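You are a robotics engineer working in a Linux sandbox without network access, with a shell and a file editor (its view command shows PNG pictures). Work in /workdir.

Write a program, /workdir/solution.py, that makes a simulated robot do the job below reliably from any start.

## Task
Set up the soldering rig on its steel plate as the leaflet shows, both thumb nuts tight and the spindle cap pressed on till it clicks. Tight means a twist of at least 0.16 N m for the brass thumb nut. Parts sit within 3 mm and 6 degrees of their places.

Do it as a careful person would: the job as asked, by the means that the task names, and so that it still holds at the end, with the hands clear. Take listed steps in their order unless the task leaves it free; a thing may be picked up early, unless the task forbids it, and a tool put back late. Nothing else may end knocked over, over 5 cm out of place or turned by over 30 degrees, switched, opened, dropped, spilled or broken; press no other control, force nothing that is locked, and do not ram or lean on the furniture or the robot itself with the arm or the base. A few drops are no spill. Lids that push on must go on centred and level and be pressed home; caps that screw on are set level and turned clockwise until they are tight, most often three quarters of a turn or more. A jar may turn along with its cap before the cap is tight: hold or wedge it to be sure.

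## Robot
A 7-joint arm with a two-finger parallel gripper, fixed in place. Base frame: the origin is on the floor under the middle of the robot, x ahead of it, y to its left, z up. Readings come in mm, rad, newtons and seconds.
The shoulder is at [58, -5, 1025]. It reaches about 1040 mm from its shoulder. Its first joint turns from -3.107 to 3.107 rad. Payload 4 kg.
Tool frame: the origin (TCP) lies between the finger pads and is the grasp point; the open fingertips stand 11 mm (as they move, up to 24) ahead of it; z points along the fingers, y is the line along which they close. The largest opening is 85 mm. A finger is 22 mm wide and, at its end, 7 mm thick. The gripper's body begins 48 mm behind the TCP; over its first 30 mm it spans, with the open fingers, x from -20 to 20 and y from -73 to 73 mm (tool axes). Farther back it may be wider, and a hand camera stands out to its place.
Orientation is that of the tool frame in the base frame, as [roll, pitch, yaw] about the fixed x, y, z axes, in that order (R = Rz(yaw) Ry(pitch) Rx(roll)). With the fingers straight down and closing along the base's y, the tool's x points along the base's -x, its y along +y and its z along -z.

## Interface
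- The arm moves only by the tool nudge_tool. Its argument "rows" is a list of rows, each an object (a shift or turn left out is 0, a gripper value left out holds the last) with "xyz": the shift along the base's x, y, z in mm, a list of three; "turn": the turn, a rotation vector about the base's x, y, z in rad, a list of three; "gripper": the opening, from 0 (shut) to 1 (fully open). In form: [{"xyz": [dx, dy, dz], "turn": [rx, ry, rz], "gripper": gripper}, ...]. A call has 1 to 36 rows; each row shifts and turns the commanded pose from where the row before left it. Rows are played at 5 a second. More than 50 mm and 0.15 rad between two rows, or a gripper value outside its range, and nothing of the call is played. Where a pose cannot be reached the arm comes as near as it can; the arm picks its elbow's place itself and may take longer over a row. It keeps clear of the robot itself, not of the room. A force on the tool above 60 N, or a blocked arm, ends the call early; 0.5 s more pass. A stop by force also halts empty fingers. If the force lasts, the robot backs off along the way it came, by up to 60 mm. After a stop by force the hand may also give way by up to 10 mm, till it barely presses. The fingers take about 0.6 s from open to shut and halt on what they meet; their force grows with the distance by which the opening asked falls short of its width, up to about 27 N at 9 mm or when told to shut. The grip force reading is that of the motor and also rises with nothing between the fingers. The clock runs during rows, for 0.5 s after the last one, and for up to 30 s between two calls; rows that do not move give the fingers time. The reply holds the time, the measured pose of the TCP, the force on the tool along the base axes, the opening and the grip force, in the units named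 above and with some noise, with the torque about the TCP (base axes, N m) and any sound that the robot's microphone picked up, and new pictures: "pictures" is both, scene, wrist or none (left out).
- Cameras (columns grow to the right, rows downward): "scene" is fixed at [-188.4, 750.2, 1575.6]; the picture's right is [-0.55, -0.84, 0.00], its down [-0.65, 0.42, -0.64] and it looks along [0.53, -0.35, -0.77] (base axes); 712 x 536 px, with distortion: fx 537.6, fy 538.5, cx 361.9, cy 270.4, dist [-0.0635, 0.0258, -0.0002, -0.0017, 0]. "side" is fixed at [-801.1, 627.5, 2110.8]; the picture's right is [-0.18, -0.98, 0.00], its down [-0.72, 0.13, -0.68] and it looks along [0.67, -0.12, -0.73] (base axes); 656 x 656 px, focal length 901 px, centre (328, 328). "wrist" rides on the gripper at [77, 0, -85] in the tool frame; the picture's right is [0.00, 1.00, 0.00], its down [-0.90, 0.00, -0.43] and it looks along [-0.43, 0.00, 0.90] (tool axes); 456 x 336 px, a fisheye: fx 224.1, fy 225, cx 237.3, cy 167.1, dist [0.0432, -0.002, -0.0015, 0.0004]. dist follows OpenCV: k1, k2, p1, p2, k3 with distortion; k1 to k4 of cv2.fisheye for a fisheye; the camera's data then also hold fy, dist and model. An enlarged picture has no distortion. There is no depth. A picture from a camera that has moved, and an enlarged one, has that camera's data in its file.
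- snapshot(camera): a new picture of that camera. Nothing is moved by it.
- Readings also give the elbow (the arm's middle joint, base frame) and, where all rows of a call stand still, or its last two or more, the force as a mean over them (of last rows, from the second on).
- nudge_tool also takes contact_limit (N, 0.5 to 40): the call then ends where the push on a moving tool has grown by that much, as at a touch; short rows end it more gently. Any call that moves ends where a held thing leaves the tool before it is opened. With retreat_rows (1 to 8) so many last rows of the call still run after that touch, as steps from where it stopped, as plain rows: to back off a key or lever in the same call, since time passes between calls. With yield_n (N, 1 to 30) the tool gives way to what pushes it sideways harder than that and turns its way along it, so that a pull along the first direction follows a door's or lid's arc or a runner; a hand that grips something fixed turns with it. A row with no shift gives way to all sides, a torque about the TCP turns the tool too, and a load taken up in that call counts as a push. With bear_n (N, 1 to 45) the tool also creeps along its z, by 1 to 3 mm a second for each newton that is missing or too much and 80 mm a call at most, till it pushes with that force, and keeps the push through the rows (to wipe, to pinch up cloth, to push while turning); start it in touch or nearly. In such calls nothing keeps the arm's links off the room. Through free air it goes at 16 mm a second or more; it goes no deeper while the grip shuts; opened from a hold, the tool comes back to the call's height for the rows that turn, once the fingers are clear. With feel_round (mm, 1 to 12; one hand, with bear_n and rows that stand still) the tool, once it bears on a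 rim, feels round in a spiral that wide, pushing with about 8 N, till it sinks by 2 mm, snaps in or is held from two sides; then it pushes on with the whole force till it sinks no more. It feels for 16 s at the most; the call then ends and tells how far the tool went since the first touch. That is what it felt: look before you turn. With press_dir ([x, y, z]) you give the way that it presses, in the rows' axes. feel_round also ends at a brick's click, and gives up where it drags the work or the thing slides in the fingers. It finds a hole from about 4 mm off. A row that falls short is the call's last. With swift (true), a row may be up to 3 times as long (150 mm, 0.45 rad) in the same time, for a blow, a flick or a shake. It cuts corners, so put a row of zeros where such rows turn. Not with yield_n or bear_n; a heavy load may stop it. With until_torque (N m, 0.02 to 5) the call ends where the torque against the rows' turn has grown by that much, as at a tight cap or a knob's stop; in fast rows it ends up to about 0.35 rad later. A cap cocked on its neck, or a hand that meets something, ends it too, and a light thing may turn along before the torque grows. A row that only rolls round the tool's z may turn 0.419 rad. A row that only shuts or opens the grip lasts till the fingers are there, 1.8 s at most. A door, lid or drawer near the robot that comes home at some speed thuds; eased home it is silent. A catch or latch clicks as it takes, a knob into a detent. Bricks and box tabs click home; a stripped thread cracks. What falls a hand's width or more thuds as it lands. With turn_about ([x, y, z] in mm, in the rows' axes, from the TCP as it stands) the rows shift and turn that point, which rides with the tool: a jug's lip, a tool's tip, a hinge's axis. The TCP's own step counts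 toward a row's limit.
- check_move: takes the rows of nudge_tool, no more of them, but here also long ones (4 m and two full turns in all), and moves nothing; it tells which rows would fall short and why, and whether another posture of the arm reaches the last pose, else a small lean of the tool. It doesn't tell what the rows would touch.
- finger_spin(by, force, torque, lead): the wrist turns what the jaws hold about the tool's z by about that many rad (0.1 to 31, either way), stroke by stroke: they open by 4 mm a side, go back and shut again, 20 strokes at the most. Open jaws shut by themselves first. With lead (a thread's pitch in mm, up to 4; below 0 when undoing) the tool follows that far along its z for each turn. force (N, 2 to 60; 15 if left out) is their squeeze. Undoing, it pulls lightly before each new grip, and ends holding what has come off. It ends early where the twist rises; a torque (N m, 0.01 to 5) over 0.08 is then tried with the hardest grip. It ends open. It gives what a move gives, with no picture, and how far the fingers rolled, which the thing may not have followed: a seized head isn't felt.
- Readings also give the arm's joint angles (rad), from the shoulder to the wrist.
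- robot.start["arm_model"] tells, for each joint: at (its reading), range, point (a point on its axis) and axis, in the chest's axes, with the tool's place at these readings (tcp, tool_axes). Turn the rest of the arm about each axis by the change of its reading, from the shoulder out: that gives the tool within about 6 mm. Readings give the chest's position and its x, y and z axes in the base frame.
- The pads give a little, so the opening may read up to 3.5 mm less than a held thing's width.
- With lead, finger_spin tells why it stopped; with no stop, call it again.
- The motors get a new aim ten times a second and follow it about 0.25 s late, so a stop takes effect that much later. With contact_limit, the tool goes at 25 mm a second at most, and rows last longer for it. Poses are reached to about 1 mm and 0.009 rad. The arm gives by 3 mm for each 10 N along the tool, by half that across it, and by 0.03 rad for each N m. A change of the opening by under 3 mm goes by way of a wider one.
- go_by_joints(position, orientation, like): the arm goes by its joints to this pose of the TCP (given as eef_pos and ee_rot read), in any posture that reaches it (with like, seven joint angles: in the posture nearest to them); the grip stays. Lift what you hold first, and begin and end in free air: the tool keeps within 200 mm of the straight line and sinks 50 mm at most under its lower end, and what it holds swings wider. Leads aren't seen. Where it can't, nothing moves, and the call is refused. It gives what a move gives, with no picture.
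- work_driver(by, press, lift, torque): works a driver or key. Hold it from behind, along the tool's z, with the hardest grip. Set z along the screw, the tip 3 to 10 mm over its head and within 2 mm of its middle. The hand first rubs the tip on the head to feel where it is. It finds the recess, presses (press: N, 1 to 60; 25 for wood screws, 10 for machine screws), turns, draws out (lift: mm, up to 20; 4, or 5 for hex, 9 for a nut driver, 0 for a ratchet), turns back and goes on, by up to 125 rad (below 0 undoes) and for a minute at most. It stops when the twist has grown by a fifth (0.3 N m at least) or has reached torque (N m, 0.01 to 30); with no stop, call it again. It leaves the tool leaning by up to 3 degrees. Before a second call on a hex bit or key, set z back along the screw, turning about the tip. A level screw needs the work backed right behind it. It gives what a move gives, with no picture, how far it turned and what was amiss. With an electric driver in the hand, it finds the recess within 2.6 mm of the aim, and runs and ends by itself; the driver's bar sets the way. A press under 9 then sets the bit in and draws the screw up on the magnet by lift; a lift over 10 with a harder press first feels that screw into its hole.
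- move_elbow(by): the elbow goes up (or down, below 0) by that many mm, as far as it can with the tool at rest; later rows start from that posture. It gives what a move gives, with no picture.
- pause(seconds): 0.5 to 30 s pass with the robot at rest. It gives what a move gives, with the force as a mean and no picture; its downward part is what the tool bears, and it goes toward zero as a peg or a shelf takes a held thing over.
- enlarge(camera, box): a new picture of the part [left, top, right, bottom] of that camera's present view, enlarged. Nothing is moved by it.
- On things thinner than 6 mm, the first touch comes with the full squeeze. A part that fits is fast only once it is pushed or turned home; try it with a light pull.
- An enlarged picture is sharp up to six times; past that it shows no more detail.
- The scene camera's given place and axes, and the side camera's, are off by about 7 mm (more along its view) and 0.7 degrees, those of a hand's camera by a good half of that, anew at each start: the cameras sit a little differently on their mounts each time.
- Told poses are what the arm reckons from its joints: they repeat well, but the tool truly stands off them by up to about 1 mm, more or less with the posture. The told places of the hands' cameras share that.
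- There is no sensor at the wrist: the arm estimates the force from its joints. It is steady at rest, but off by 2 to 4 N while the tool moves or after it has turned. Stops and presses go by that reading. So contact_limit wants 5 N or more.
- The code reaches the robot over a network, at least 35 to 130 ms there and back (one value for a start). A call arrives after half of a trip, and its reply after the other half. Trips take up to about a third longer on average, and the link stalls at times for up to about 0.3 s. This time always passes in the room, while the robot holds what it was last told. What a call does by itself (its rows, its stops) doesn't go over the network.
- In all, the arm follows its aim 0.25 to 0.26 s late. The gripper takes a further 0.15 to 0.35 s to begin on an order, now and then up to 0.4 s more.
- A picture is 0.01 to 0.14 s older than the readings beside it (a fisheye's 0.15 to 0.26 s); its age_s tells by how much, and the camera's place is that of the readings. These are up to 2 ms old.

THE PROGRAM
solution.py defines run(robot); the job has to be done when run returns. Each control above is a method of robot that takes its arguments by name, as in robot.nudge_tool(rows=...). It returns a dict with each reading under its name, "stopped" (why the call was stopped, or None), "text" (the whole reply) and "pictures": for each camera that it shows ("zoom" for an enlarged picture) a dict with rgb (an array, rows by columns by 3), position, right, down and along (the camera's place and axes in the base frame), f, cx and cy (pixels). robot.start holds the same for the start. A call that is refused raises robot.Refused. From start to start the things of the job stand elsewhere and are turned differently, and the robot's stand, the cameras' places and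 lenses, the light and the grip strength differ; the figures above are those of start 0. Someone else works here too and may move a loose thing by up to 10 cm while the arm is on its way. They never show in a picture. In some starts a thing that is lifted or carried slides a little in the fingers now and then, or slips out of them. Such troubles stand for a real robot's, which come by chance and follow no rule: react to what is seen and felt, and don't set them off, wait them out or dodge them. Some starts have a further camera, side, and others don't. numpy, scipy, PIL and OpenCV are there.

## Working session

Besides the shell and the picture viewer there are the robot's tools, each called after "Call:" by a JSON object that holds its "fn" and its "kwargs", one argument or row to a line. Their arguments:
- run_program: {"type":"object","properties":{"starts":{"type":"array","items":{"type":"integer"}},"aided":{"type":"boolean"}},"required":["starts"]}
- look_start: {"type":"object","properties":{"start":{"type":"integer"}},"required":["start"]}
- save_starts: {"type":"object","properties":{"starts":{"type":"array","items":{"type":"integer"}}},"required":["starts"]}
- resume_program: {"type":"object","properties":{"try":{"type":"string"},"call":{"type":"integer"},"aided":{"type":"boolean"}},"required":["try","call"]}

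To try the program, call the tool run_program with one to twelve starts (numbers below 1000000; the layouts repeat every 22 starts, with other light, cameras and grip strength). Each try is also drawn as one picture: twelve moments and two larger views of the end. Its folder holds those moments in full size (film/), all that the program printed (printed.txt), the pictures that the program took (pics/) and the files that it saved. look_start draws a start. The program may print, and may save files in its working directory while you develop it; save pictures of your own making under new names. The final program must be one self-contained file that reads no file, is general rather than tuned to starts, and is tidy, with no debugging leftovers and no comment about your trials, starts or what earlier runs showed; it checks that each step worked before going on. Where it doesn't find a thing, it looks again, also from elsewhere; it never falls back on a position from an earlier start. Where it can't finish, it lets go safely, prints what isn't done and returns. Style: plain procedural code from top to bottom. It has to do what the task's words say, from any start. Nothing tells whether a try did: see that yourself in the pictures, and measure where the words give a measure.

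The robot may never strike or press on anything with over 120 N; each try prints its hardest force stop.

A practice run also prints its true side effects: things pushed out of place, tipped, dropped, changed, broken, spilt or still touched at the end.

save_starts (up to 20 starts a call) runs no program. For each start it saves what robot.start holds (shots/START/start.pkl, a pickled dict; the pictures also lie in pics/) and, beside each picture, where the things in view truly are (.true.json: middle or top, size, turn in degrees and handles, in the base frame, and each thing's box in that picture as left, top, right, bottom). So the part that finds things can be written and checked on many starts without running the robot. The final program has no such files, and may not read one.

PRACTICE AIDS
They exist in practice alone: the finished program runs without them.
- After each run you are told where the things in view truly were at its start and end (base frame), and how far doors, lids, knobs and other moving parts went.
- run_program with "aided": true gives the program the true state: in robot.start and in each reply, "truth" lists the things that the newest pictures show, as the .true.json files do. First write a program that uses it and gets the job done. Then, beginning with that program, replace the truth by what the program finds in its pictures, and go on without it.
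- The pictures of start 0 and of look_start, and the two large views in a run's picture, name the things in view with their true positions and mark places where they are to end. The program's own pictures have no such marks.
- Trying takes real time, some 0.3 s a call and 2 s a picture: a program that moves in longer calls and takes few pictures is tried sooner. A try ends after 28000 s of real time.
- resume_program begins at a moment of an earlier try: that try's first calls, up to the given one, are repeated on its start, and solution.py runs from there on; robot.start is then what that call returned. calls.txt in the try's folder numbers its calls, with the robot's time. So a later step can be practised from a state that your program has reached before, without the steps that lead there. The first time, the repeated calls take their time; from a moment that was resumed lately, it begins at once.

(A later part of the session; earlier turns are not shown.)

```bash
cd /workdir; cat src/70_handle.py src/80_job.py
```

```text
# ---------------------------------------------------------------- picking up and putting down

def look_at(robot, thing, margin):
    corners = corners_of(thing)
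    return look(robot, (corners + margin * ring(1, 1, 1, 0)[::4, None]).reshape(-1, 3))


def top_of(thing):
    return corners_of(thing)[:, 2].max()


def lift(robot, rise):
    return play(robot, straight(now["hand"], moved(now["hand"], (0, 0, rise)), 12), rest=2)


def easiest(poses, dislike):
    """The best of these poses for the empty hand, or None if none of them is easy."""
    costs = trouble(poses, now["width"], 0, clearance_near(poses[:, :3, 3].mean(0)))
    return poses[(costs + dislike).argmin()] if costs.min() < EASY else None


def beside(hover):
    """A pose above and beside this one, for a second view."""
    poses = np.array([moved(hover, 70 * way + [0, 0, 50]) for way in ring(1, 1, 1, 0)[::3]])
    side = easiest(poses, -np.abs((poses - hover)[:, :3, 3] @ hover[:3, 1]) / 70)
    return moved(hover, (0, 0, 40)) if side is None else side


def viewpoint(thing):
    """A pose above a thing from which to look at it, or None."""
    spot = middle_of(thing)
    poses = np.array([stance(bearing(spot), distance_out(spot) - 130 * tilt, max(top_of(thing), TABLE + 50) + 45, heading, tilt)
                      for tilt, headings in ((0, np.arange(-12, 0) * np.pi / 6), (0.35, [-np.pi]), (0.7, [-np.pi]))
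                      for heading in headings])
    return easiest(poses, poses[:, 2, 2] + 0.1 * np.array([norm(turn_between(now["hand"], T)) for T in poses]))


def fit_aslant(views, thing):
    """Let a thing lean, and lie higher or lower, if that suits the pictures much better."""
    before = thing["pose"], agreement(views, thing)
    refine(views, [thing], (3, 3, 5, 0.15, 0.15, 0.1 * (SYMMETRY[thing["name"]] > 0)), (6, 4, 3) + FINE)
    say("  aslant", before[1], agreement(views, thing), (thing["pose"] - before[0])[:3, 3], np.degrees(turn_between(before[0], thing["pose"]))) #D
    if agreement(views, thing) < 1.25 * before[1] + 0.02:
        thing["pose"] = before[0]


def borne_out(view, thing, T=None):
    """The share of a thing's edges that a picture confirms, at its pose or another."""
    T = thing["pose"] if T is None else T
    return support(view, SHAPES[thing["name"]], camera(view) @ T, covers(view, [thing]))[0]


def fit_up_or_down(view, thing, rises, spread, frame=np.eye(4)):
    """Fit a thing near its pose or, if that is plainly better, at one of these heights above. Gives the edges' share."""
    other = max((moved(thing["pose"], (0, 0, rise)) for rise in rises), key=lambda T: borne_out(view, thing, T))
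    trials = []
    for start, doubt in ((thing["pose"], 0), (other, 0.05)):
        thing["pose"] = start
        refine([view], [thing], spread, FINE[2:], frame)
        trials.append((borne_out(view, thing) - doubt, thing["pose"]))
    say("  up or down" + " SLID" * int(trials[1][0] > trials[0][0]), trials[0][0], trials[1][0], (trials[1][1] - trials[0][1])[:3, 3]) #D
    share, thing["pose"] = max(trials, key=lambda trial: trial[0])
    return share


def inspect(robot, thing, hover):
    """Look closely at a thing from two sides, ending above it. Tells whether it lies as it was thought to."""
    before = thing["pose"]
    views = []
    for goal in (beside(hover), hover):
        arrived = travel(robot, goal)
        views.append(look_at(robot, thing, 14))
    refine(views, [thing], play_of(thing, 3), (4, 3) + FINE)
    if thing["disturbed"]:
        fit_aslant(views, thing)
    say("  two views", six(thing["pose"] @ inv(before))[3:], (thing["pose"] - before)[:3, 3], "z", thing["pose"][2, 3] - TABLE, agreement(views[:1], thing)) #D
    refine(views[1:], [thing], play_of(thing, 1) * np.array([1, 1, 0.1, 0.2, 0.2, 1]), FINE[2:])
    score = score_of(views[1:], thing)
    say("  near view", (thing["pose"] - before)[:3, 3], score, np.array(thing["why"]), true_error(thing)); show(views[1], [thing], "pick_" + thing["name"]) #D
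    unsure = lean_of(thing["pose"]) > 0.2 and "searched" not in thing
    if unsure or score < (0.3 if thing["name"] in SMALL or thing["disturbed"] else PLAUSIBLE):
        forget(thing)
        views[1] = look_at(robot, thing, 45)
        thing["score"] = 1.2 * score_of(views, thing)
        find_missing(views, before[:3, 3], 50, 0.08, [thing["name"]], hints=[thing] * int(score > 0.1))
        things[-1]["searched"] = True
        if things[-1] is not thing:
            now["refuted"] += [thing] * (things[-1]["name"] != thing["name"] or not overlap(things[-1], thing))
            return False
    return arrived and close_to(before, thing["pose"], 5, 0.06)


def grip(robot, thing, plan, hand):
    """Go down to a thing and grip it. Tells whether the fingers found it."""
    above = now["hand"]
    play(robot, straight(above, moved(hand, (0, 0, above[2, 3] - hand[2, 3] - 15))), rest=1)
    play(robot, straight(now["hand"], hand, 3), contact_limit=8)
    say("  down", six(inv(hand) @ now["hand"]), now["force"]) #D
    if now["hand"][2, 3] < hand[2, 3] + 2.5:
        play(robot, [dict(gripper=0)], rest=2)
        say("  gripped", now["width"], plan["width"], six(inv(hand) @ now["hand"]), now["force"]) #D
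        if -4.5 < now["width"] - plan["width"] < 2.5:
            shift = (inv(now["hand"]) @ hand @ plan["held"] - plan["held"])[:3, 3] * [1, 0, 1]
            thing.update(held=moved(plan["held"], shift), gripped=moved(plan["held"], shift), width=now["width"])
            return True
        set_opening(robot, plan["width"] + 2 * plan["gap"])
    lift(robot, above[2, 3] - now["hand"][2, 3])
    thing["disturbed"] = True
    return False


def in_fingers(thing):
    return now["width"] > thing["width"] - 4


def still_held(robot, thing):
    """Check that a thing is still in the hand, and find how it lies there: as gripped, slid down, or turned."""
    play(robot, [], rest=2)
    if not in_fingers(thing):
        say("  LOST", now["width"]) #D
        forget(thing)
        return False
    view = look_at(robot, thing, 10)
    say("  as gripped", now["width"] - thing["width"], true_error(thing)) #D
    thing["pose"] = gripped = now["hand"] @ thing["gripped"]
    share = fit_up_or_down(view, thing, -np.arange(1.5, 9), (0.5, 0.1, 0.25, 0.005, 0.02, 0.005), now["hand"])
    if share < 0.62:
        straight_pose, thing["pose"] = thing["pose"], gripped
        refine([view], [thing], (5, 0.1, 5, 0.005, 0.3, 0.005), (6, 4, 3) + FINE, now["hand"])
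        say("  turned" + " SLID" * int(borne_out(view, thing) > share + 0.2), borne_out(view, thing), true_error(thing)) #D
        if borne_out(view, thing) < share + 0.2:
            thing["pose"] = straight_pose
    thing["held"] = inv(now["hand"]) @ thing["pose"]
    say("  in hand", (thing["held"] - thing["gripped"])[:3, 3], np.degrees(turn_between(thing["gripped"], thing["held"]))[1], share, true_error(thing)) #D
    show(view, [thing], "hand_" + thing["name"]) #D
    return True


def carry(robot, thing, goal):
    """Take a held thing to a pose. Tells whether it is still in the hand."""
    for _ in range(3):
        travel(robot, goal @ inv(thing["held"]))
        if not still_held(robot, thing):
            return False
        if close_to(thing["pose"], goal, 3, 0.05):
            break
    return True


def find_rig(robot, spot):
    """Find the plate and what stands on it anew, from where the hand is. Tells whether it is there."""
    view = look(robot, spot + ring(100, 100, 100, 0))
    before = things[0]["pose"]
    level = flat(*before[:2, 3], TABLE, yaw_of(before)) @ inv(before)
    for thing in rig():
        thing["pose"] = level @ thing["pose"]
    refine([view], rig(), (2, 2, 0.5, 0.001, 0.001, 0.003), FINE)
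    say("  rig", (things[0]["pose"] - before)[:3, 3], np.degrees(turn_between(before, things[0]["pose"])), rig_support([view]), true_error(things[0])); show(view, rig() + [t for t in things if "held" in t], "rig") #D
    return rig_support([view]) > 0.25


def lower(robot, thing, goal, depth):
    """Bring a held thing from above to a pose, by feel for the last part. Tells whether it went in."""
    hand = goal @ inv(thing["held"])
    slide = np.clip((hand - goal @ inv(thing["gripped"]))[2, 3], 0, 9)
    near_enough = 3.5 if thing["name"] in ("board", "sponge") else 1.5
    for rise in (depth + 6, depth + 2.5):
        play(robot, straight(now["hand"], moved(hand, (0, 0, rise))), rest=1)
    say("  aim", (now["hand"] - hand)[:3, 3], now["force"]) #D
    play(robot, straight(now["hand"], moved(hand, (0, 0, -1.5 - slide)), 2.5), contact_limit=9)
    say("  lowered", (now["hand"] - hand)[:3, 3], now["force"]) #D
    short, before = now["hand"][2, 3] - hand[2, 3], np.inf
    while near_enough < short < before - 1.5 and in_fingers(thing):
        play(robot, [], rest=10, bear_n=10, feel_round=2.5, press_dir=[0, 0, -1])
        say("  FELT", (now["hand"] - hand)[:3, 3], now["force"]) #D
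        short, before = now["hand"][2, 3] - hand[2, 3], short
    return in_fingers(thing) and short < max(near_enough, min(depth - 2.5, 5))


def let_go(robot, thing):
    set_opening(robot, thing["width"] + 7)
    del thing["held"]
    lift(robot, top_of(thing) - lowest(now["hand"], now["width"]) + 25)


def set_aside(robot, thing, goal=None):
    """Put a held thing down on a free spot of the table."""
    if goal is None:
        spot = free_spot(thing)
        turn = np.eye(4) if lean_of(thing["pose"]) < 0.2 else thing["pose"]
        goal = way_to_put(lying_at(thing["name"], spot, turn), thing["held"], thing["width"], clearance_near(spot, thing))[1]
    if carry(robot, thing, moved(goal, (0, 0, 20))):
        hand = goal @ inv(thing["held"])
        play(robot, straight(now["hand"], moved(hand, (0, 0, 8))), rest=1)
        play(robot, straight(now["hand"], moved(hand, (0, 0, -1)), 1.5), contact_limit=6)
        let_go(robot, thing)
        thing["pose"] = moved(goal, (0, 0, TABLE - apply(goal, SHAPES[thing["name"]]["corners"])[:, 2].min()))
        thing["set aside"] = True


# ---------------------------------------------------------------- the job

# The leaflet's steps: the part, what it goes on, its seat there, and from how high above that it is guided.
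STEPS = [("spacer", "plate", flat(*STUDS[0], 10), 41), ("spacer", "plate", flat(*STUDS[1], 10), 41),
         ("carrier", "plate", flat(-38, -48, 28), 23),
         ("board", "carrier", flat(0, 0, 5.8), 4),
         ("clamp", "plate", flat(*STUDS[0], 33.8), 17), ("clamp", "plate", flat(*STUDS[1], 33.8, np.pi), 17),
         ("nut", "plate", flat(*STUDS[0], 42.6), 4), ("nut", "plate", flat(*STUDS[1], 42.6), 4),
         ("cradle", "plate", flat(38, 72, 10), 8), ("dish", "plate", flat(-84, 22, 10), 4),
         ("jar", "plate", flat(62, 22, 10), 7), ("tin", "plate", flat(-8, 22, 10), 7),
         ("sponge", "plate", flat(-84, 22, 11.9), 11),
         ("spindle", "plate", flat(86, -44, 14.1), 11),
         ("spool", "spindle", flat(0, 0, 13.4), 41),
         ("cap", "spindle", flat(0, 0, 46.1), 5),
         ("iron", "plate", flat(2.8, 72, 35.9, np.pi), 12)]


def spin_tight(robot):
    """Run a held nut down its stud with an upright hand, and try it again a little harder. Tells whether it is tight."""
    start = now["hand"][2, 3] #D
    for _ in range(5):
        reply = note(robot.finger_spin(by=20, lead=1, torque=0.24, force=15))
        say("  spun", reply["fingers rolled"], now["hand"][2, 3] - start) #D
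        if reply["stopped"]:
            reply = note(robot.finger_spin(by=4, torque=0.29, force=15))
            say("  spun again", reply["fingers rolled"], reply["stopped"]) #D
            return True
    return False


def stroke_tight(robot, thing):
    """Run a held nut down its stud with a leaning hand, in strokes about the stud, until the fingers slip on it.

    Tells whether it is tight, as shown by the twist that lets go whenever the fingers open.
    """
    axis, hand = flat(*thing["pose"][:2, 3], 0), now["hand"]
    hands = np.array([axis @ flat(0, 0, 0, 0.08 * k) @ inv(axis) @ hand for k in range(14, -15, -1)])
    blocked = np.r_[True, trouble(hands, thing["width"], 4, clearance_near(hand[:3, 3], thing)) > 4, True]
    hands = hands[min(14 - np.argmax(blocked[14::-1]), 12):max(15 + np.argmax(blocked[16:]), 17)]
    say("  strokes", len(hands), np.degrees(stance_of(hand)[3:])) #D
    turned, twists = 0.0, []
    while turned < 70:
        first = np.argmin([norm(turn_between(now["hand"], T)) for T in hands])
        sunk = np.minimum(turned + 0.08 * np.arange(len(hands) - first), 32) / (2 * np.pi)
        play(robot, rows_along([moved(T, (0, 0, -depth)) for T, depth in zip(hands[first:], sunk)]), rest=4)
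        turned += 0.08 * (len(sunk) - 1)
        twist = now["torque"][2]
        set_opening(robot, thing["width"] + 8)
        twists.append(twist - now["torque"][2])
        say("  stroke", turned, twists[-1]) #D
        if turned > 46 and np.mean(twists[-5:]) > 0.035:
            return True
        play(robot, rows_along([now["hand"], *(moved(T, (0, 0, -sunk[-1])) for T in hands[-2::-1])]), rest=1)
        play(robot, straight(now["hand"], moved(hands[0], (0, 0, -sunk[-1]))), rest=1)
        play(robot, [dict(gripper=0)], rest=1)
    return False


def tighten(robot, thing):
    return spin_tight(robot) if now["hand"][2, 2] < -np.cos(0.05) else stroke_tight(robot, thing)


def press_home(robot):
    """Press the held cap down until it clicks. Tells whether it did."""
    for limit in (15, 22, 30):
        if "snap" not in now["heard"]:
            play(robot, straight(now["hand"], moved(now["hand"], (0, 0, -7 - 0.5 * limit)), 1), contact_limit=limit)
            say("  pressed", now["hand"][2, 3], now["force"], now["heard"]) #D
    return "snap" in now["heard"]


def sits_right(robot, thing):
    """Look at a thing that was just put on its seat. Tells whether it is there."""
    find_rig(robot, thing["pose"][:3, 3])
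    before, view = thing["pose"], look_at(robot, thing, 10)
    fit_up_or_down(view, thing, np.arange(4, 13, 1.5), (1, 1, 0.3, 0.01, 0.01, 0.03 * (SYMMETRY[thing["name"]] > 0)))
    say("  placed", (thing["pose"] - before)[:3, 3], np.degrees(turn_between(before, thing["pose"])), agreement([view], thing), np.array(thing["why"]), true_error(thing)); show(view, [thing], "placed_" + thing["name"]) #D
    level = moved(before, (thing["pose"] - before)[:3, 3] * [1, 1, 0], turn_between(before, thing["pose"]) * [0, 0, 1])
    fit_aslant([view], thing)
    seen = agreement([view], thing) > 0.07 and close_to(before, thing["pose"], 3, 0.06)
    if seen:
        thing["pose"] = level
    return seen


def fix(robot, thing, target):
    """Tighten or press home a held thing that is on its seat, let go of it and check it. Tells whether all is well."""
    now["heard"] = ""
    name = thing["name"]
    fast = tighten(robot, thing) if name == "nut" else press_home(robot) if name == "cap" else True
    let_go(robot, thing)
    thing.update(pose=min(alike(name, target), key=lambda T: norm(turn_between(T, thing["pose"]))), seated=True)
    if sits_right(robot, thing) and fast:
        return True
    say("  NOT FIXED", fast) #D
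    del thing["seated"]
    thing["disturbed"] = True
    return False


def mount(robot, thing, base, seat, depth):
    """Take a held thing to its seat on a base and fix it there. Tells whether that worked."""
    name = thing["name"]
    for _ in range(3):
        goals = alike(name, moved(base["pose"] @ seat, (0, 0, DROPS.get(name, 0))))
        cost, goal = way_to_put(goals, thing["held"], thing["width"], clearance_near(goals[0, :3, 3], thing), slack=2)
        if cost > 1.4 * HOPELESS:
            say("  NO WAY TO PUT", cost) #D
            break
        relative = inv(base["pose"]) @ goal
        if not carry(robot, thing, moved(goal, (0, 0, depth + 12))):
            return False
        if not find_rig(robot, goal[:3, 3]):
            look_round(robot)
            continue
        save_state(f"hover{DEBUG['calls']}") if name in ("nut", "cap") else None #D
        if lower(robot, thing, base["pose"] @ relative, depth):
            return fix(robot, thing, base["pose"] @ seat)
        lift(robot, depth + 12)
    set_aside(robot, thing)
    return False


def on_seat(thing, target, height):
    """Whether a thing stands on its seat, or at most so high above it."""
    offset = (thing["pose"] - target)[:3, 3]
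    return (norm(offset[:2]) < 2.5 and -3 < offset[2] < height
            and min(norm(turn_between(T, thing["pose"])) for T in alike(thing["name"], target)) < 0.07)


def do_step(robot, name, base_name, seat, depth):
    """Carry out one step of the leaflet, trying anew where something goes wrong. Tells whether it is done."""
    base = next(thing for thing in rig() if thing["name"] == base_name)
    if base_name == "carrier":
        base["pose"] = min(alike("carrier", base["pose"]), key=lambda T: norm(turn_between(T, things[0]["pose"])))
    for _ in range(14):
        target = base["pose"] @ seat
        choice = [thing for thing in loose() if thing["name"] == name]
        if not choice:
            look_round(robot, [dict(name=name, pose=target)])
            continue
        thing = min(choice, key=lambda thing: lean_of(thing["pose"]) - 9 * (norm((thing["pose"] - target)[:2, 3]) < 20))
        before, plan = thing["pose"], plan_move(thing, target)
        if plan["cost"] > HOPELESS:
            say(name, "NO PLAN", plan["cost"], thing["pose"][:3, 3], true_error(thing)) #D
            hover = viewpoint(thing)
            if hover is None or inspect(robot, thing, hover):
                if hover is not None and name not in ("nut", "cap") and on_seat(thing, target, 2):
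                    thing["seated"] = True
                    return True
                forget(thing)
                now["refuted"].append(thing)
            continue
        say(name, "cost", plan["cost"], plan["direct"], "gap", plan["gap"], "pick", np.degrees(stance_of(plan["hand"])[3:]), "place", np.degrees(stance_of(plan["goal"] @ inv(plan["held"]))[3:])) #D
        set_opening(robot, plan["width"] + 2 * plan["gap"])
        rise = top_of(thing) - lowest(plan["hand"], plan["width"]) + 20
        if not inspect(robot, thing, moved(plan["hand"], (0, 0, rise))):
            continue
        if name not in ("nut", "cap") and on_seat(thing, target, 2):
            thing["seated"] = True
            return True
        started = name in ("nut", "cap") and on_seat(thing, target, 6)
        if not grip(robot, thing, plan, thing["pose"] @ inv(before) @ plan["hand"]):
            continue
        if started:
            if fix(robot, thing, target):
                return True
            continue
        lift(robot, rise)
        if still_held(robot, thing):
            if not plan["direct"]:
                set_aside(robot, thing, plan["goal"])
            elif mount(robot, thing, base, seat, depth):
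                return True
    return False


def stand_clear(robot):
    """Put down whatever is still in the hand, and take the hand up and away."""
    for thing in things:
        if "held" in thing:
            depth = corners_of(thing)[:, 2].min() - TABLE + 2
            play(robot, straight(now["hand"], moved(now["hand"], (0, 0, -depth)), 4), contact_limit=7)
            let_go(robot, thing)
    if "room" in now:
        travel(robot, stance(now["bearing"], 520, SURVEY_HEIGHT, -np.pi / 2))


def run(robot):
    robot = Counting(robot) #D
    done = 0
    try:
        import cProfile; profile = cProfile.Profile(); profile.enable() #D
        note(robot.start)
        if "RESUME" in globals(): #D
            DEBUG["calls"], n_, t_ = pickle.load(open("/workdir/runs/%s/state_%s.pkl" % RESUME, "rb")); now.update(n_); things[:] = t_ #D
            now["room"] = now["room"].astype(float); done = RESUME[1] + 1 if RESUME[1] != "survey" else 0; note(robot.start) #D
            for t in things: t.update(seated=True) if "seat" in t else None #D
        if "RESUME" in globals() or get_bearings(robot):
            save_state("survey") #D
            while done < len(STEPS) and do_step(robot, *STEPS[done]):
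                save_state(done) #D
                done += 1
                if done == globals().get("LAST"): break #D
        stand_clear(robot)
    except robot.Refused as refusal:
        print("The robot refused a move:", refusal)
        stand_clear(robot)
    except Exception: #D
        import traceback; print(traceback.format_exc()) #D
    if done < len(STEPS):
        print("Not done:", ", ".join(step[0] for step in STEPS[done:]))
    else: #D
        print("ALL DONE", time.process_time()) #D
    profile.disable(); profile.dump_stats("profile.out") #D
    print(" " * 2500) #D
```

```bash
cd /workdir; cat src/20_arm.py src/25_look.py src/30_fit.py
```

```text
# ---------------------------------------------------------------- moving the arm

DOWN = np.diag([-1.0, 1, -1, 1])


def bearing(point):
    return np.arctan2(point[1] - SHOULDER[1], point[0] - SHOULDER[0])


def distance_out(point):
    return np.hypot(point[0] - SHOULDER[0], point[1] - SHOULDER[1])


def stance(bearing_angle, out, z, heading, tilt=0.0, roll=0.0):
    """A hand pose given round the shoulder.

    Heading is the way the camera looks, counted from straight out; tilt raises the camera's side of the hand.
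    """
    return (flat(*SHOULDER[:2], 0, bearing_angle) @ flat(out, 0, z, heading)
            @ pose(turn=(0, tilt, 0)) @ pose(turn=(roll, 0, 0)) @ DOWN)


def stance_of(T):
    """The figures that stance() makes T from, with the heading in the range that the last joint covers."""
    yaw, tilt, roll = Rotation.from_matrix((T @ DOWN)[:3, :3]).as_euler("ZYX")
    way = bearing(T[:3, 3])
    return np.array([way, distance_out(T[:3, 3]), T[2, 3], (yaw - way) % (2 * np.pi) - 2 * np.pi, tilt, roll])


def strain(hands):
    """How near these hand poses bring the arm, elbow up, to its limits: 0 is at ease, from 1 on is out of reach."""
    across, closing, along = np.moveaxis(hands[..., :3, :3], -1, 0)
    wrist = hands[..., :3, 3] - WRIST_TO_TCP * along - SHOULDER
    span = norm(wrist, axis=-1, keepdims=True)
    up = [0, 0, 1] - wrist * wrist[..., 2:] / span ** 2
    foot = np.minimum((span ** 2 + UPPER_ARM ** 2 - FOREARM ** 2) / (2 * span), UPPER_ARM)
    forearm = wrist * (1 - foot / span) - np.sqrt(UPPER_ARM ** 2 - foot ** 2) * up / norm(up, axis=-1, keepdims=True)
    hinge = np.cross(forearm, along)
    bend = np.arctan2(norm(hinge, axis=-1), (forearm * along).sum(-1))
    roll = np.arctan2((hinge * across).sum(-1), -(hinge * closing).sum(-1))
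    span = span[..., 0]
    return np.max([0 * span, (span - 690) / 36, (290 - span) / 38, (bend - 1.7) / 0.25, (0.5 - bend) / 0.35,
                   (np.abs(roll) - 2.2) / 0.45], 0)


def hand_is_at(hand):
    now["hand"] = hand
    for thing in things:
        if "held" in thing:
            thing["pose"] = hand @ thing["held"]


def note(reply):
    """Keep the readings of a reply."""
    hand = pose(reply["eef_pos"] + now["offset"], Rotation.from_euler("xyz", reply["ee_rot"]).as_rotvec())
    now.update(width=reply["width"], force=np.array(reply["ft_force"]), torque=np.array(reply["ft_torque"]),
               joints=np.array(reply["joint angles"]), stopped=reply["stopped"], text=reply["text"])
    now["heard"] += str(reply.get("heard", ""))
    hand_is_at(hand)
    return reply


def rows_along(poses):
    return [dict(xyz=(b - a)[:3, 3].tolist(), turn=turn_between(a, b).tolist()) for a, b in zip(poses, poses[1:])]


def straight(start, goal, step=45.0):
    shift, turn = (goal - start)[:3, 3], turn_between(start, goal)
    count = int(max(norm(shift) / step, norm(turn) / 0.13)) + 1
    return rows_along([moved(start, shift * k, turn * k) for k in np.linspace(0, 1, count + 1)])


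def swing(stances, step):
    """Poses about a step apart that lead round the shoulder through these stances."""
    poses = [stance(*stances[0])]
    for a, b in zip(stances, stances[1:]):
        change = np.abs(b - a)
        far = np.hypot(change[0] * max(a[1], b[1]), norm(change[1:3]))
        count = int(max(far, 330 * norm([abs((b - a)[[0, 3]].sum()), change[4:].sum()])) / step) + 1
        poses += [stance(*(a + (b - a) * k / count)) for k in range(1, count + 1)]
    return poses


def play(robot, rows, rest=0, **options):
    """Play rows, then rest for some rows. Tells whether they ran to their end."""
    rows = rows + [dict(xyz=[0, 0, 0])] * rest
    for first in range(0, len(rows), 36):
        if note(robot.nudge_tool(rows=rows[first:first + 36], **options))["stopped"]:
            return False
    return True


def set_opening(robot, width):
    play(robot, [dict(gripper=float(np.clip((width + 0.3) / 85.2, 0, 1)))], rest=2)


def unfold(robot, goal):
    """Go by the joints to a pose, in the posture with the elbow up."""
    like = [bearing(goal[:3, 3]), 0.5, 0, 1.3, 0, 1.3, wrap(stance_of(goal)[3] + np.pi)]
    note(robot.go_by_joints(position=(goal[:3, 3] - now["offset"]).tolist(), like=[float(q) for q in like],
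                            orientation=Rotation.from_matrix(goal[:3, :3]).as_euler("xyz").tolist()))


# ---------------------------------------------------------------- taking pictures

def view_of(picture):
    told = pose(picture["position"], Rotation.from_matrix(
        np.c_[picture["right"], picture["down"], picture["along"]]).as_rotvec())
    return dict(rgb=picture["rgb"], f=picture["f"], centre=np.array([picture["cx"], picture["cy"]]),
                told=told, slopes=slopes(picture["rgb"], 1.0))


def look(robot, points):
    """An enlarged picture from the hand's camera that holds these points."""
    lens = now["lens"]
    rays = apply(inv(now["hand"] @ CAMERA_MOUNT @ now["mount error"]), points)
    rays = rays[:, :2] / np.maximum(rays[:, 2:], 20)
    half = max(np.ptp(rays, axis=0).max() / 2, 0.17)
    window = (rays.max(0) + rays.min(0)) / 2 + half * np.stack(np.meshgrid([-1, 0, 1], [-1, 0, 1]), -1)
    matrix = np.array([[lens["f"], 0, lens["cx"]], [0, lens["fy"], lens["cy"]], [0, 0, 1]])
    u, v = cv2.fisheye.distortPoints(window, matrix, np.array(lens["dist"], float)).transpose(2, 0, 1)
    size = np.array(lens["rgb"].shape[1::-1])
    low = np.clip([u[:, 0].max(), v[0].max()], 0, size - 40)
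    high = np.clip([u[:, 2].min(), v[2].min()], low + 40, size)
    view = view_of(robot.enlarge(camera="wrist", box=[int(round(b)) for b in (*low, *high)])["pictures"]["zoom"])
    view.update(hand=view["told"] @ inv(CAMERA_MOUNT), width=now["width"])
    now["offset"] = now["offset"] + (view["hand"] - now["hand"])[:3, 3]
    hand_is_at(view["hand"])
    return view


# ---------------------------------------------------------------- matching shapes to pictures

def project(view, points):
    """Pixels of points that are given in the camera's frame."""
    return view["f"] * points[..., :2] / np.maximum(points[..., 2:], 1e-3) + view["centre"]


def in_picture(view, pixels, margin=2):
    return ((pixels >= margin) & (pixels <= np.array(view["rgb"].shape[1::-1]) - 1 - margin)).all(-1)


def unhidden(points, bodies):
    """Which points the camera sees past the bodies, each a mesh with its pose in the camera's frame."""
    seen = points[:, 2] > 5
    rays = points[:, :2] / np.maximum(points[:, 2:], 1e-3)
    for shape, T in bodies:
        tri, normal = apply(T, shape["tri"]), shape["normal"] @ T[:3, :3].T
        offset = (tri[:, 0] * normal).sum(1)
        front = (offset < 0) & (tri[:, :, 2].min(1) > 1)
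        tri, normal, offset = tri[front], normal[front], offset[front]
        outline = tri[:, :, :2] / tri[:, :, 2:]
        low, high = outline.min(1), outline.max(1)
        i, k = np.nonzero((rays[:, :1] > low[:, 0]) & (rays[:, :1] < high[:, 0])
                          & (rays[:, 1:] > low[:, 1]) & (rays[:, 1:] < high[:, 1]))
        a = outline[k] - rays[i, None]
        b = np.roll(a, -1, 1)
        inside = (a[:, :, 0] * b[:, :, 1] - a[:, :, 1] * b[:, :, 0] <= 1e-12).all(1)
        along = np.minimum((points[i] * normal[k]).sum(1), -1e-9)
        seen[i[inside & (offset[k] / along < 1 - 0.4 / points[i, 2])]] = False
    return seen


def edge_points(view, shape, T, count, covers=()):
    """Evenly spread points on the edges that show: (points on the shape, pixels, normals, weights)."""
    front = (apply(T, shape["tri"][:, 0]) * (shape["normal"] @ T[:3, :3].T)).sum(1) < 0
    facing = front[shape["faces"]]
    weight = np.where(facing[:, 0] != facing[:, 1], 1.0, shape["crease"] * facing[:, 0])
    ends = apply(T, shape["ends"])
    weight *= ends[:, :, 2].min(1) > 5
    along = project(view, ends[:, 1]) - project(view, ends[:, 0])
    length = np.linalg.norm(shape["ends"][:, 1] - shape["ends"][:, 0], axis=1) * (weight > 0)
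    total = np.cumsum(length)
    spots = (np.arange(count) + 0.5) / count * total[-1]
    k = np.minimum(np.searchsorted(total, spots), len(total) - 1)
    share = ((total[k] - spots) / np.maximum(length[k], 1e-9))[:, None]
    points = shape["ends"][k, 0] * share + shape["ends"][k, 1] * (1 - share)
    pixels = project(view, apply(T, points))
    normals = along[k, ::-1] * [1, -1] / np.maximum(np.linalg.norm(along[k], axis=1), 1e-9)[:, None]
    keep = (weight[k] > 0) & in_picture(view, pixels) & unhidden(apply(T, points), [(shape, T), *covers])
    return points[keep], pixels[keep], normals[keep], weight[k][keep]


def sample(image, pixels):
    pixels = pixels.astype(np.float32)
    return cv2.remap(image, pixels[..., 0], pixels[..., 1], cv2.INTER_LINEAR, borderMode=cv2.BORDER_REPLICATE)


def slopes(rgb, blur):
    """Slopes across and down the picture, and the slope that its grain alone reaches."""
    smooth = cv2.GaussianBlur(np.sqrt(rgb.astype(np.float32) + 8), (0, 0), blur)
    across, down = (cv2.Sobel(smooth, cv2.CV_32F, dx, 1 - dx, scale=1 / 8) for dx in (1, 0))
    grain = np.percentile(np.sqrt((across[::3, ::3] ** 2 + down[::3, ::3] ** 2).sum(2)), 35)
    return across, down, max(2.0 * float(grain), 0.05)


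def edges_near(view, pixels, normals, reach):
    """Picture edges that run like the model's, along each normal: their offsets and their plainness."""
    steps = np.arange(-np.ceil(reach) - 1, np.ceil(reach) + 2)
    line = pixels[:, None] + steps[None, :, None] * normals[:, None]
    across, down, grain = view["slopes"]
    gx, gy = sample(across, line), sample(down, line)
    slope = np.sqrt(((gx * normals[:, None, :1] + gy * normals[:, None, 1:]) ** 2).sum(2))
    aligned = slope ** 2 / ((gx ** 2 + gy ** 2).sum(2) + 1e-9)
    before, here, after = slope[:, :-2], slope[:, 1:-1], slope[:, 2:]
    peak = (here > before) & (here >= after) & in_picture(view, line[:, 1:-1])
    offset = steps[1:-1] + peak * 0.5 * (before - after) / np.minimum(before - 2 * here + after, -1e-9)
    plain = peak * aligned[:, 1:-1] ** 3 * here ** 2 / (here ** 2 + (2 * grain) ** 2)
    return offset, plain * (0.5 + 0.5 * here / (here.max(1, keepdims=True) + 1e-9))


def fit(terms, spread, blurs, count=400):
    """Find the parameters that lay the shapes' edges on the pictures' edges.

    A term is (view, mesh, parameters -> pose in the camera's frame, covering bodies); spread is how far each
    parameter may be off, and blurs are the shrinking distances (mm) within which edges attract.
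    """
    x = np.zeros(len(spread))
    stiffness = np.diag(1 / np.square(spread))
    for blur in blurs:
        matches = []
        for view, shape, place, covers in terms:
            T = place(x)
            points, pixels, normals, weight = edge_points(view, shape, T, count, covers)
            if len(points) < 8:
                continue
            size = np.median(apply(T, points)[:, 2]) / view["f"]
            width = max(blur / size, 0.7)
            rates = [((project(view, apply(place(x + step), points)) - pixels) * normals).sum(1) / step.sum()
                     for step in np.diag(spread) * 1e-3]
            matches.append((*edges_near(view, pixels, normals, 3 * width), np.array(rates).T, weight, width))
        change = np.zeros(len(x))
        for _ in range(6):
            A, b = stiffness.copy(), -stiffness @ x
            for offset, plain, rates, weight, width in matches:
                pull = plain * np.exp(-0.5 * ((offset - (rates @ change)[:, None]) / width) ** 2)
                total = pull.sum(1) + 1e-9
                trust = weight * total / (total + 0.3) / (4 + 2 * width ** 2)
                A += rates.T @ (trust[:, None] * rates)
                b += rates.T @ (trust * (pull * offset).sum(1) / total)
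            change = np.linalg.solve(A, b)
        x = x + change
    return x


def support(view, shape, T, covers=(), slack=0.45):
    """The share of the shape's visible edges that the picture confirms, and how many points that rests on."""
    points, pixels, normals, weight = edge_points(view, shape, T, 400, covers)
    if len(points) < 8:
        return 0.0, 0
    width = max(slack * view["f"] / np.median(apply(T, points)[:, 2]), 1.0)
    offset, plain = edges_near(view, pixels, normals, 2 * width)
    found = (plain * np.exp(-0.5 * (offset / width) ** 2)).max(1)
    return float(found @ weight / weight.sum()), len(points)
```

```bash
cd /workdir; cat src/40_find.py src/50_room.py
```

```text
# ---------------------------------------------------------------- finding things

def table_colour(rgb):
    """The colour of the brightest wide patches of a picture."""
    small = cv2.resize(rgb, None, fx=0.25, fy=0.25, interpolation=cv2.INTER_AREA).astype(np.float32)
    darkest = cv2.erode(small.min(2), np.ones((5, 5)))
    return np.median(small[darkest >= 0.93 * np.percentile(darkest, 92)], 0)


def tones(view, blur):
    """A picture's brightness, red over green and blue over green against the table's, as logarithms."""
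    white = now["white"] * np.clip(table_colour(view["rgb"]).sum() / now["white"].sum(), 0.8, 1.25)
    tone = np.log(cv2.GaussianBlur(view["rgb"].astype(np.float32), (0, 0), blur) / white.astype(np.float32) + 0.05)
    return tone.mean(2), tone[..., 0] - tone[..., 1], tone[..., 2] - tone[..., 1]


def layers(view):
    """Maps from 0 to 255 of each colour, of bare ground, of edges near by, and of edges in eight directions."""
    if "layers" not in view:
        light, red, blue = tones(view, 1.2)
        colours = {name: np.exp(-0.5 * ((light - l) / play) ** 2
                                - 0.5 * ((red - r) ** 2 + (blue - b) ** 2) / (0.045 + 0.25 * np.hypot(r, b)) ** 2)
                   for name, (l, r, b, play) in COLOURS.items()}
        colours["brass"] = np.maximum(colours["brass"], 0.8 * colours["glare"])
        across, down, grain = view["slopes"]
        whole = (across ** 2 + down ** 2).sum(2) + 1e-9
        pixels = np.stack(np.meshgrid(*map(np.arange, whole.shape[::-1])), -1)
        edges = []
        for angle in np.arange(8) * np.pi / 8:
            way = np.array([np.cos(angle), np.sin(angle)], np.float32)
            slope = ((across * way[0] + down * way[1]) ** 2).sum(2)
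            ridge = np.maximum(np.sqrt(slope) - np.sqrt(np.maximum(*(sample(slope, pixels + k * way) for k in (3, -3)))), 0)
            plain = (slope / whole) ** 4 * ridge ** 2 / (ridge ** 2 + grain ** 2)
            edges.append(cv2.GaussianBlur(cv2.dilate(plain, np.ones((3, 3))), (0, 0), 1.0))
        busy = cv2.dilate(np.max(edges, 0), np.ones((9, 9)))
        ground = np.maximum(colours["table"], colours["wood"])
        view["layers"] = (255 * np.stack([*colours.values(), ground, busy, *edges], -1)).astype(np.uint8)
    return view["layers"]


def camera(view):
    """From the base frame to the frame of the camera that took the view."""
    return inv(view["told"] @ now["mount error"])


def colour_spots(shape, turn, count):
    """Spots spread over the upper faces of a turned shape: (points, colours)."""
    share = shape["area"] * np.clip(shape["normal"] @ turn[2, :3] + 0.5, 0, 1)
    share *= shape["colour"] != LAYER["any"]
    face = np.searchsorted(np.cumsum(share) / share.sum(), (np.arange(count) + 0.5) / count)
    mix = np.random.default_rng(0).dirichlet([1, 1, 1], count)
    return apply(turn, (shape["tri"][face] * mix[..., None]).sum(1)), shape["colour"][face]


def read_off(view, places, points, layer):
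    """For each place, the sum of the layers' values at these offsets from it, and how many were in the picture."""
    T = camera(view)
    pixels = project(view, apply(T, places).astype(np.float32)[:, None] + (points @ T[:3, :3].T).astype(np.float32))
    inside = in_picture(view, pixels, 0)
    u, v = (np.rint(pixels).astype(np.int32) * inside[..., None]).transpose(2, 0, 1)
    return (layers(view)[v, u, layer] * inside).sum(1) / 255, inside.sum(1)


def likely_places(views, shape, turn, grid, floor):
    """How well each place suits a part, whichever way it points: its colours, on bare ground, with edges near."""
    points, colours = colour_spots(shape, turn, 100)
    radius = norm(apply(turn, shape["corners"])[:, :2], axis=1).max()
    core = np.nonzero(norm(points[:, :2], axis=1) < max(1.1 * np.ptp(points[:, :2], axis=0).min() / 2, 6))[0]
    core = core[np.linspace(0, len(core) - 1, 12).astype(int)]
    halo = ring(radius + 8, radius + 8, radius + 8, 0)[1::3]
    sums = np.zeros((3, 2, len(grid)))
    for view in views:
        near = in_picture(view, project(view, apply(camera(view), grid)), 0)
        for k, probe in enumerate(((points[core], colours[core]), (halo, LAYER[floor]), (points[core], LAYER["busy"]))):
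            sums[k][:, near] += read_off(view, grid[near], *probe)
    colour, ground, busy = sums[:, 0] / (sums[:, 1] + 2)
    return colour * (0.15 + ground) * (0.1 + busy if radius < 30 else 1)


def rough_scores(views, shape, turn, places, floor):
    """How well the pictures suit the colours and the edges of a turned shape at each place."""
    spots, colours = colour_spots(shape, turn, 50)
    corners = apply(turn, shape["corners"])
    ways = ring(1, 1, 1, 0)[1::2]
    halo = corners[(ways @ corners.T).argmax(1)] * [1, 1, 0] + 7 * ways
    sums = np.zeros((3, 2, len(places)))
    for view in views:
        pixels = project(view, apply(camera(view), places))
        tiles = np.where(in_picture(view, pixels, -20), (pixels + 20) // 125 @ [1, 10], -1)
        for tile in np.unique(tiles[tiles >= 0]):
            near = tiles == tile
            middle = places[near].mean(0)
            T = camera(view) @ moved(turn, middle)
            points, _, normals, weight = edge_points(view, shape, T, 90)
            shows = unhidden(apply(camera(view), np.r_[spots, halo] + middle), [(shape, T)])
            way = np.rint(np.arctan2(normals[:, 1], normals[:, 0]) * 8 / np.pi).astype(int) % 8
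            probes = ((spots[shows[:50]], colours[shows[:50]]), (halo[shows[50:]], LAYER[floor]),
                      (apply(turn, points[weight > 0.5]), LAYER["edges"] + way[weight > 0.5]))
            for k, probe in enumerate(probes):
                sums[k][:, near] += read_off(view, places[near], *probe)
    colour, ground, edges = sums[:, 0] / (sums[:, 1] + 4)
    return colour * (0.3 + 0.7 * ground) * edges ** 2


def guesses(views, name, turns, middle, radius, floors, count):
    """Rough poses at which the pictures speak for a part, the likeliest first. A floor is a height and a colour."""
    shape = SHAPES[name]
    size = np.ptp(shape["corners"], axis=0)[:2].min()
    span = np.arange(-radius, radius, np.clip(size / 14, 2.5, 5))
    level = np.stack(np.meshgrid(span + middle[0], span + middle[1], TABLE), -1).reshape(-1, 3)
    if "room" in now:
        level = level[room_at("remoteness", *level.T[:2]) < size / 2 + 22]
    for thing in loose():
        level = level[~within(level, corners_of(thing), 0)]
    likely = np.array([likely_places(views, shape, turns[0], level + [0, 0, z], floor) for z, floor in floors])
    least = max(np.sort(likely, None)[-min(max(60000 // len(turns), 4000), likely.size)], 0.25 * likely.max())
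    grids = [level[merit > least] + [0, 0, z] for merit, (z, _) in zip(likely, floors)]
    scores = np.array([np.concatenate([rough_scores(views, shape, turn, grid, floor) for grid, (_, floor) in zip(grids, floors)])
                       for turn in turns])
    grid, best, score = np.concatenate(grids), scores.argmax(0), scores.max(0)
    found = []
    while len(found) < count and score.max(initial=0) > 0.003:
        k = score.argmax()
        guess = dict(name=name, pose=moved(turns[best[k]], grid[k]))
        found += [guess["pose"]] * (not any(overlap(guess, other) for other in things if other["name"] != name or name != "plate"))
        score[norm((grid - grid[k])[:, :2], axis=1) < 0.7 * size] = 0
    return found


def resting(shape, turn):
    """The turned shape, set down on z = 0 with its middle over the origin."""
    corners = apply(turn, shape["corners"])
    return moved(turn, -np.r_[(corners.max(0) + corners.min(0))[:2] / 2, corners[:, 2].min()])


def upright_turns(name):
    shape, repeats = SHAPES[name], SYMMETRY[name]
    count = int(np.clip(0.7 * norm(np.ptp(shape["corners"], axis=0)[:2]), 24, 72)) // repeats if repeats else 1
    return [resting(shape, flat(0, 0, 0, 2 * np.pi * k / count / max(repeats, 1))) for k in range(count)]


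def toppled_turns(name):
    tips = [(0, k * np.pi / 4, 0) for k in (1, 2, 3, 4)] if SYMMETRY[name] == 0 else [(k * np.pi / 2, 0, 0) for k in (1, 2, 3)]
    return [resting(SHAPES[name], flat(0, 0, 0, yaw) @ pose(turn=tip))
            for tip in tips for yaw in np.arange(24) * np.pi / 12 if SYMMETRY[name] or tip[1] < 3 or yaw == 0]


def corners_of(thing):
    return apply(thing["pose"], SHAPES[thing["name"]]["corners"])


def covers(view, skip):
    """The fingers and the things that stand on the plate, which may hide others: meshes in the camera's frame."""
    bodies = [(name, view["hand"] @ pad_pose(view["width"], side)) for name in ("pad", "finger") for side in (1, -1)]
    bodies += [(thing["name"], thing["pose"]) for thing in things
               if all(thing is not other for other in skip) and ("seated" in thing or "held" in thing)]
    return [(SHAPES[name], camera(view) @ T) for name, T in bodies]


def refine(views, some, spread, blurs, frame=np.eye(4)):
    """Move some things, as one, to where they suit the pictures best.

    Spread is the play of the first of them: three shifts and three turns along the frame's axes.
    """
    first = inv(frame) @ some[0]["pose"]

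    def change(x):
        return frame @ moved(first, x[:3], x[3:]) @ inv(frame @ first)

    terms = [(view, SHAPES[thing["name"]], lambda x, C=camera(view), T=thing["pose"]: C @ change(x) @ T,
              [(SHAPES[other["name"]], camera(view) @ other["pose"]) for other in some if other is not thing]
              + covers(view, some)) for view in views for thing in some
             if in_picture(view, project(view, apply(camera(view), thing["pose"][:3, 3])), -250)]
    best = change(fit(terms, np.maximum(spread, 1e-4), blurs))
    for thing in some:
        thing["pose"] = best @ thing["pose"]


def agreement(views, thing):
    """How far the pictures' edges and colours bear out a thing's pose, from 0 to 1."""
    shape = SHAPES[thing["name"]]
    spots, colours = colour_spots(shape, thing["pose"], 150)
    edges, colour = np.zeros(2), np.zeros(2)
    for view in views:
        T, others = camera(view) @ thing["pose"], covers(view, [thing])
        share, count = support(view, shape, T, others)
        if count:
            edges += share * count, count
            shows = unhidden(apply(camera(view), spots), [(shape, T), *others])
            colour += np.ravel(read_off(view, np.zeros((1, 3)), spots[shows], colours[shows]))
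    thing["why"] = (edges[0] / (edges[1] + 20), colour[0] / (colour[1] + 5)) #D
    return (edges[0] / (edges[1] + 20)) ** 2 * np.sqrt(colour[0] / (colour[1] + 5))


def spill(views, thing):
    """How much of a thing's main colour goes on beyond its outline, as it does where the match is something larger."""
    shape, sums = SHAPES[thing["name"]], np.zeros((2, 2))
    layer = np.bincount(shape["colour"], shape["area"]).argmax()
    for view in views:
        corners = apply(camera(view), corners_of(thing))
        hull = cv2.convexHull(project(view, corners).astype(np.float32))[:, 0]
        if in_picture(view, hull).all():
            inside = cv2.fillConvexPoly(np.zeros(view["rgb"].shape[:2], np.uint8), hull.round().astype(np.int32), 1)
            away = signed_distance(inside) * corners[:, 2].mean() / view["f"]
            for k, zone in enumerate(((away > 2) & (away < 5), away < 0)):
                sums[k] += layers(view)[zone, layer].sum(), zone.sum()
    beyond, on_it = sums[:, 0] / (sums[:, 1] + 1)
    return beyond / (on_it + 1)


# ---------------------------------------------------------------- what stands in the hand's way

RAY_STEP, RING_STEP = 0.003, 2.0
LEVELS = np.r_[-1, np.arange(0, 60, 1.0), np.arange(60, 120, 5), np.arange(120, 400, 20)]


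def disc(size):
    return cv2.getStructuringElement(cv2.MORPH_ELLIPSE, (size, size))


def grown(mask, size):
    return cv2.dilate(mask.astype(np.uint8), disc(size)) > 0


def opened(mask, size):
    return cv2.morphologyEx(mask.astype(np.uint8), cv2.MORPH_OPEN, disc(size)) > 0


def outline_of(view, some):
    """The pixels that these things cover, with a margin."""
    covered = np.zeros(view["rgb"].shape[:2], np.uint8)
    for thing in some:
        corners = project(view, apply(camera(view) @ thing["pose"], SHAPES[thing["name"]]["corners"]))
        cv2.fillConvexPoly(covered, cv2.convexHull(corners.clip(-2000, 2000).astype(np.int32)), 1)
    return grown(covered, 17)


def within(places, points, margin):
    """Which places lie inside the convex outline of these points, seen from above."""
    sides = ConvexHull(points[:, :2]).equations
    return (places[..., :2] @ sides[:, :2].T + sides[:, 2]).max(-1) < margin


def behind_walls(places, table, wall):
    """Which places lie behind a wall: beyond a straight edge of the table that has the wall's colour next to it."""
    behind = np.zeros(table.shape, bool)
    rim = table & grown(~table, 3) & grown(wall & ~table, 61)
    angles = np.radians(np.arange(0, 360, 0.5))
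    ways = np.c_[np.cos(angles), np.sin(angles)]
    farthest = np.percentile(places[table][::40] @ ways.T, 97, axis=0)
    for _ in range(2):
        spots = places[rim & ~grown(behind, 41)]
        counts = np.array([np.histogram(spots @ way, 400, (0, 1200))[0] for way in ways])
        counts *= 3 * np.arange(400) > np.maximum(farthest, 100)[:, None]
        way, step = np.unravel_index(counts.argmax(), counts.shape)
        if counts.max() > 40:
            behind |= places @ ways[way] > 3 * step + 22
    return behind


def map_room(views):
    """Map the height of all that is not a part, on rays from the shoulder: tray, leads, leaflet, box, wall."""
    angles = now["bearing"] + RAY_STEP * np.arange(-500, 500)[:, None]
    out = RING_STEP * np.arange(600)
    grid = np.stack(np.broadcast_arrays(out * np.cos(angles), out * np.sin(angles), TABLE - SHOULDER[2]), -1) + SHOULDER
    votes = np.zeros((*grid.shape[:2], 4))
    for view in views:
        light, red, _ = tones(view, 3.0)
        calm = cv2.dilate(np.abs(tones(view, 1.2)[0] - light), disc(9)) < 0.035
        known = outline_of(view, things)
        wood, bare = (np.abs(red - 0.21) < 0.11) & (light > -1), (np.abs(red) < 0.04) & (light > -0.8)
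        wide = opened(known | wood | bare & calm, 35)
        marks = np.dstack([known | (wood | bare) & calm, wide, wood & ~known, (np.abs(red + 0.1) < 0.06) & calm & ~known])
        pixels = project(view, apply(camera(view), grid))
        votes += sample(marks.astype(np.uint8), pixels) * in_picture(view, pixels)[..., None]
    plain, wide, wood, wall = (votes > 0).transpose(2, 0, 1)
    _, label, stats, _ = cv2.connectedComponentsWithStats(wide.astype(np.uint8))
    table = label == 1 + stats[1:, cv2.CC_STAT_AREA].argmax()
    behind = behind_walls((grid - SHOULDER)[..., :2], table, wall)
    beyond_front = (np.cumsum(table, 1) > 0) & ~grown(behind, 35)
    small, big = opened(~plain & beyond_front, 4), opened(~table & beyond_front, 27)
    thickness = cv2.distanceTransform(small.astype(np.uint8), cv2.DIST_L2, 5) * RING_STEP
    run_in = np.cumsum(big, 1)
    run_in -= np.maximum.accumulate(run_in * ~big, 1)
    room = np.max([np.clip(5 * thickness - 20, 7.9, 20) * small, np.maximum(80, 1.9 * RING_STEP * run_in) * big,
                   500 * behind], 0)
    _, label, stats, _ = cv2.connectedComponentsWithStats(opened(wood & table, 3).astype(np.uint8))
    for k in np.nonzero(stats[1:, cv2.CC_STAT_AREA] > 100)[0] + 1:
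        tray = within(grid, grid[label == k], 0) if stats[k, cv2.CC_STAT_AREA] > 3000 else label == k
        room = np.maximum(room, 7.9 * tray)
    for corners in now["stands"]:
        room = np.maximum(room, (corners[:, 2].min() - TABLE - 1) * within(grid, corners, -4))
    now.update(room=room, table=table & (room == 0), remoteness=RING_STEP * signed_distance(table))


def room_at(name, x, y):
    """The values of a map of the room at these places."""
    x, y = x - SHOULDER[0], y - SHOULDER[1]
    ray = np.rint(wrap(np.arctan2(y, x) - now["bearing"]) / RAY_STEP).astype(int) + 500
    return now[name][ray.clip(0, 999), np.rint(np.hypot(x, y) / RING_STEP).astype(int).clip(0, 599)]


def heights_round(middle, half, step, skip=None):
    """The height of everything but one thing above the table, on a square grid round a place."""
    x, y = np.meshgrid(*(m + np.arange(-half, half, step) for m in middle[:2]))
    parts = np.zeros(x.shape, np.float32)
    faces = np.concatenate([apply(thing["pose"], SHAPES[thing["name"]]["tri"]) for thing in things if thing is not skip])
    faces = faces[np.abs(faces[:, :, :2] - middle[:2]).max(2).min(1) < half + 150]
    for face in faces[np.argsort(faces[:, :, 2].max(1))]:
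        corners = np.rint((face[:, :2] - middle[:2] + half) / step * 8).astype(np.int32)
        cv2.fillConvexPoly(parts, corners, float(face[:, 2].max() - TABLE), shift=3)
    return np.maximum(parts, room_at("room", x, y))


def signed_distance(solid):
    solid = solid.astype(np.uint8)
    return (np.minimum(cv2.distanceTransform(1 - solid, cv2.DIST_L2, 5), 300)
            - np.minimum(cv2.distanceTransform(solid, cv2.DIST_L2, 5), 300))


def clearance_near(middle, skip=None):
    """A function that tells how far points near a place are, sideways, from what is as high as they are."""
    heights = heights_round(middle, 260, 1.0, skip)
    slices = np.empty((len(LEVELS), *heights.shape), np.int8)
    for k, level in enumerate(LEVELS):
        if k and not ((heights > LEVELS[k - 1]) & (heights <= level)).any():
            slices[k] = slices[k - 1]
        else:
            slices[k] = 5 * signed_distance(heights > level).clip(-25, 25)

    def clearance(points):
        column, row = np.moveaxis(np.rint(points[..., :2] - middle[:2] + 260).astype(int).clip(0, 519), -1, 0)
        return slices[np.maximum(np.searchsorted(LEVELS, points[..., 2] - TABLE, "right") - 1, 0), row, column] / 5
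    return clearance
```

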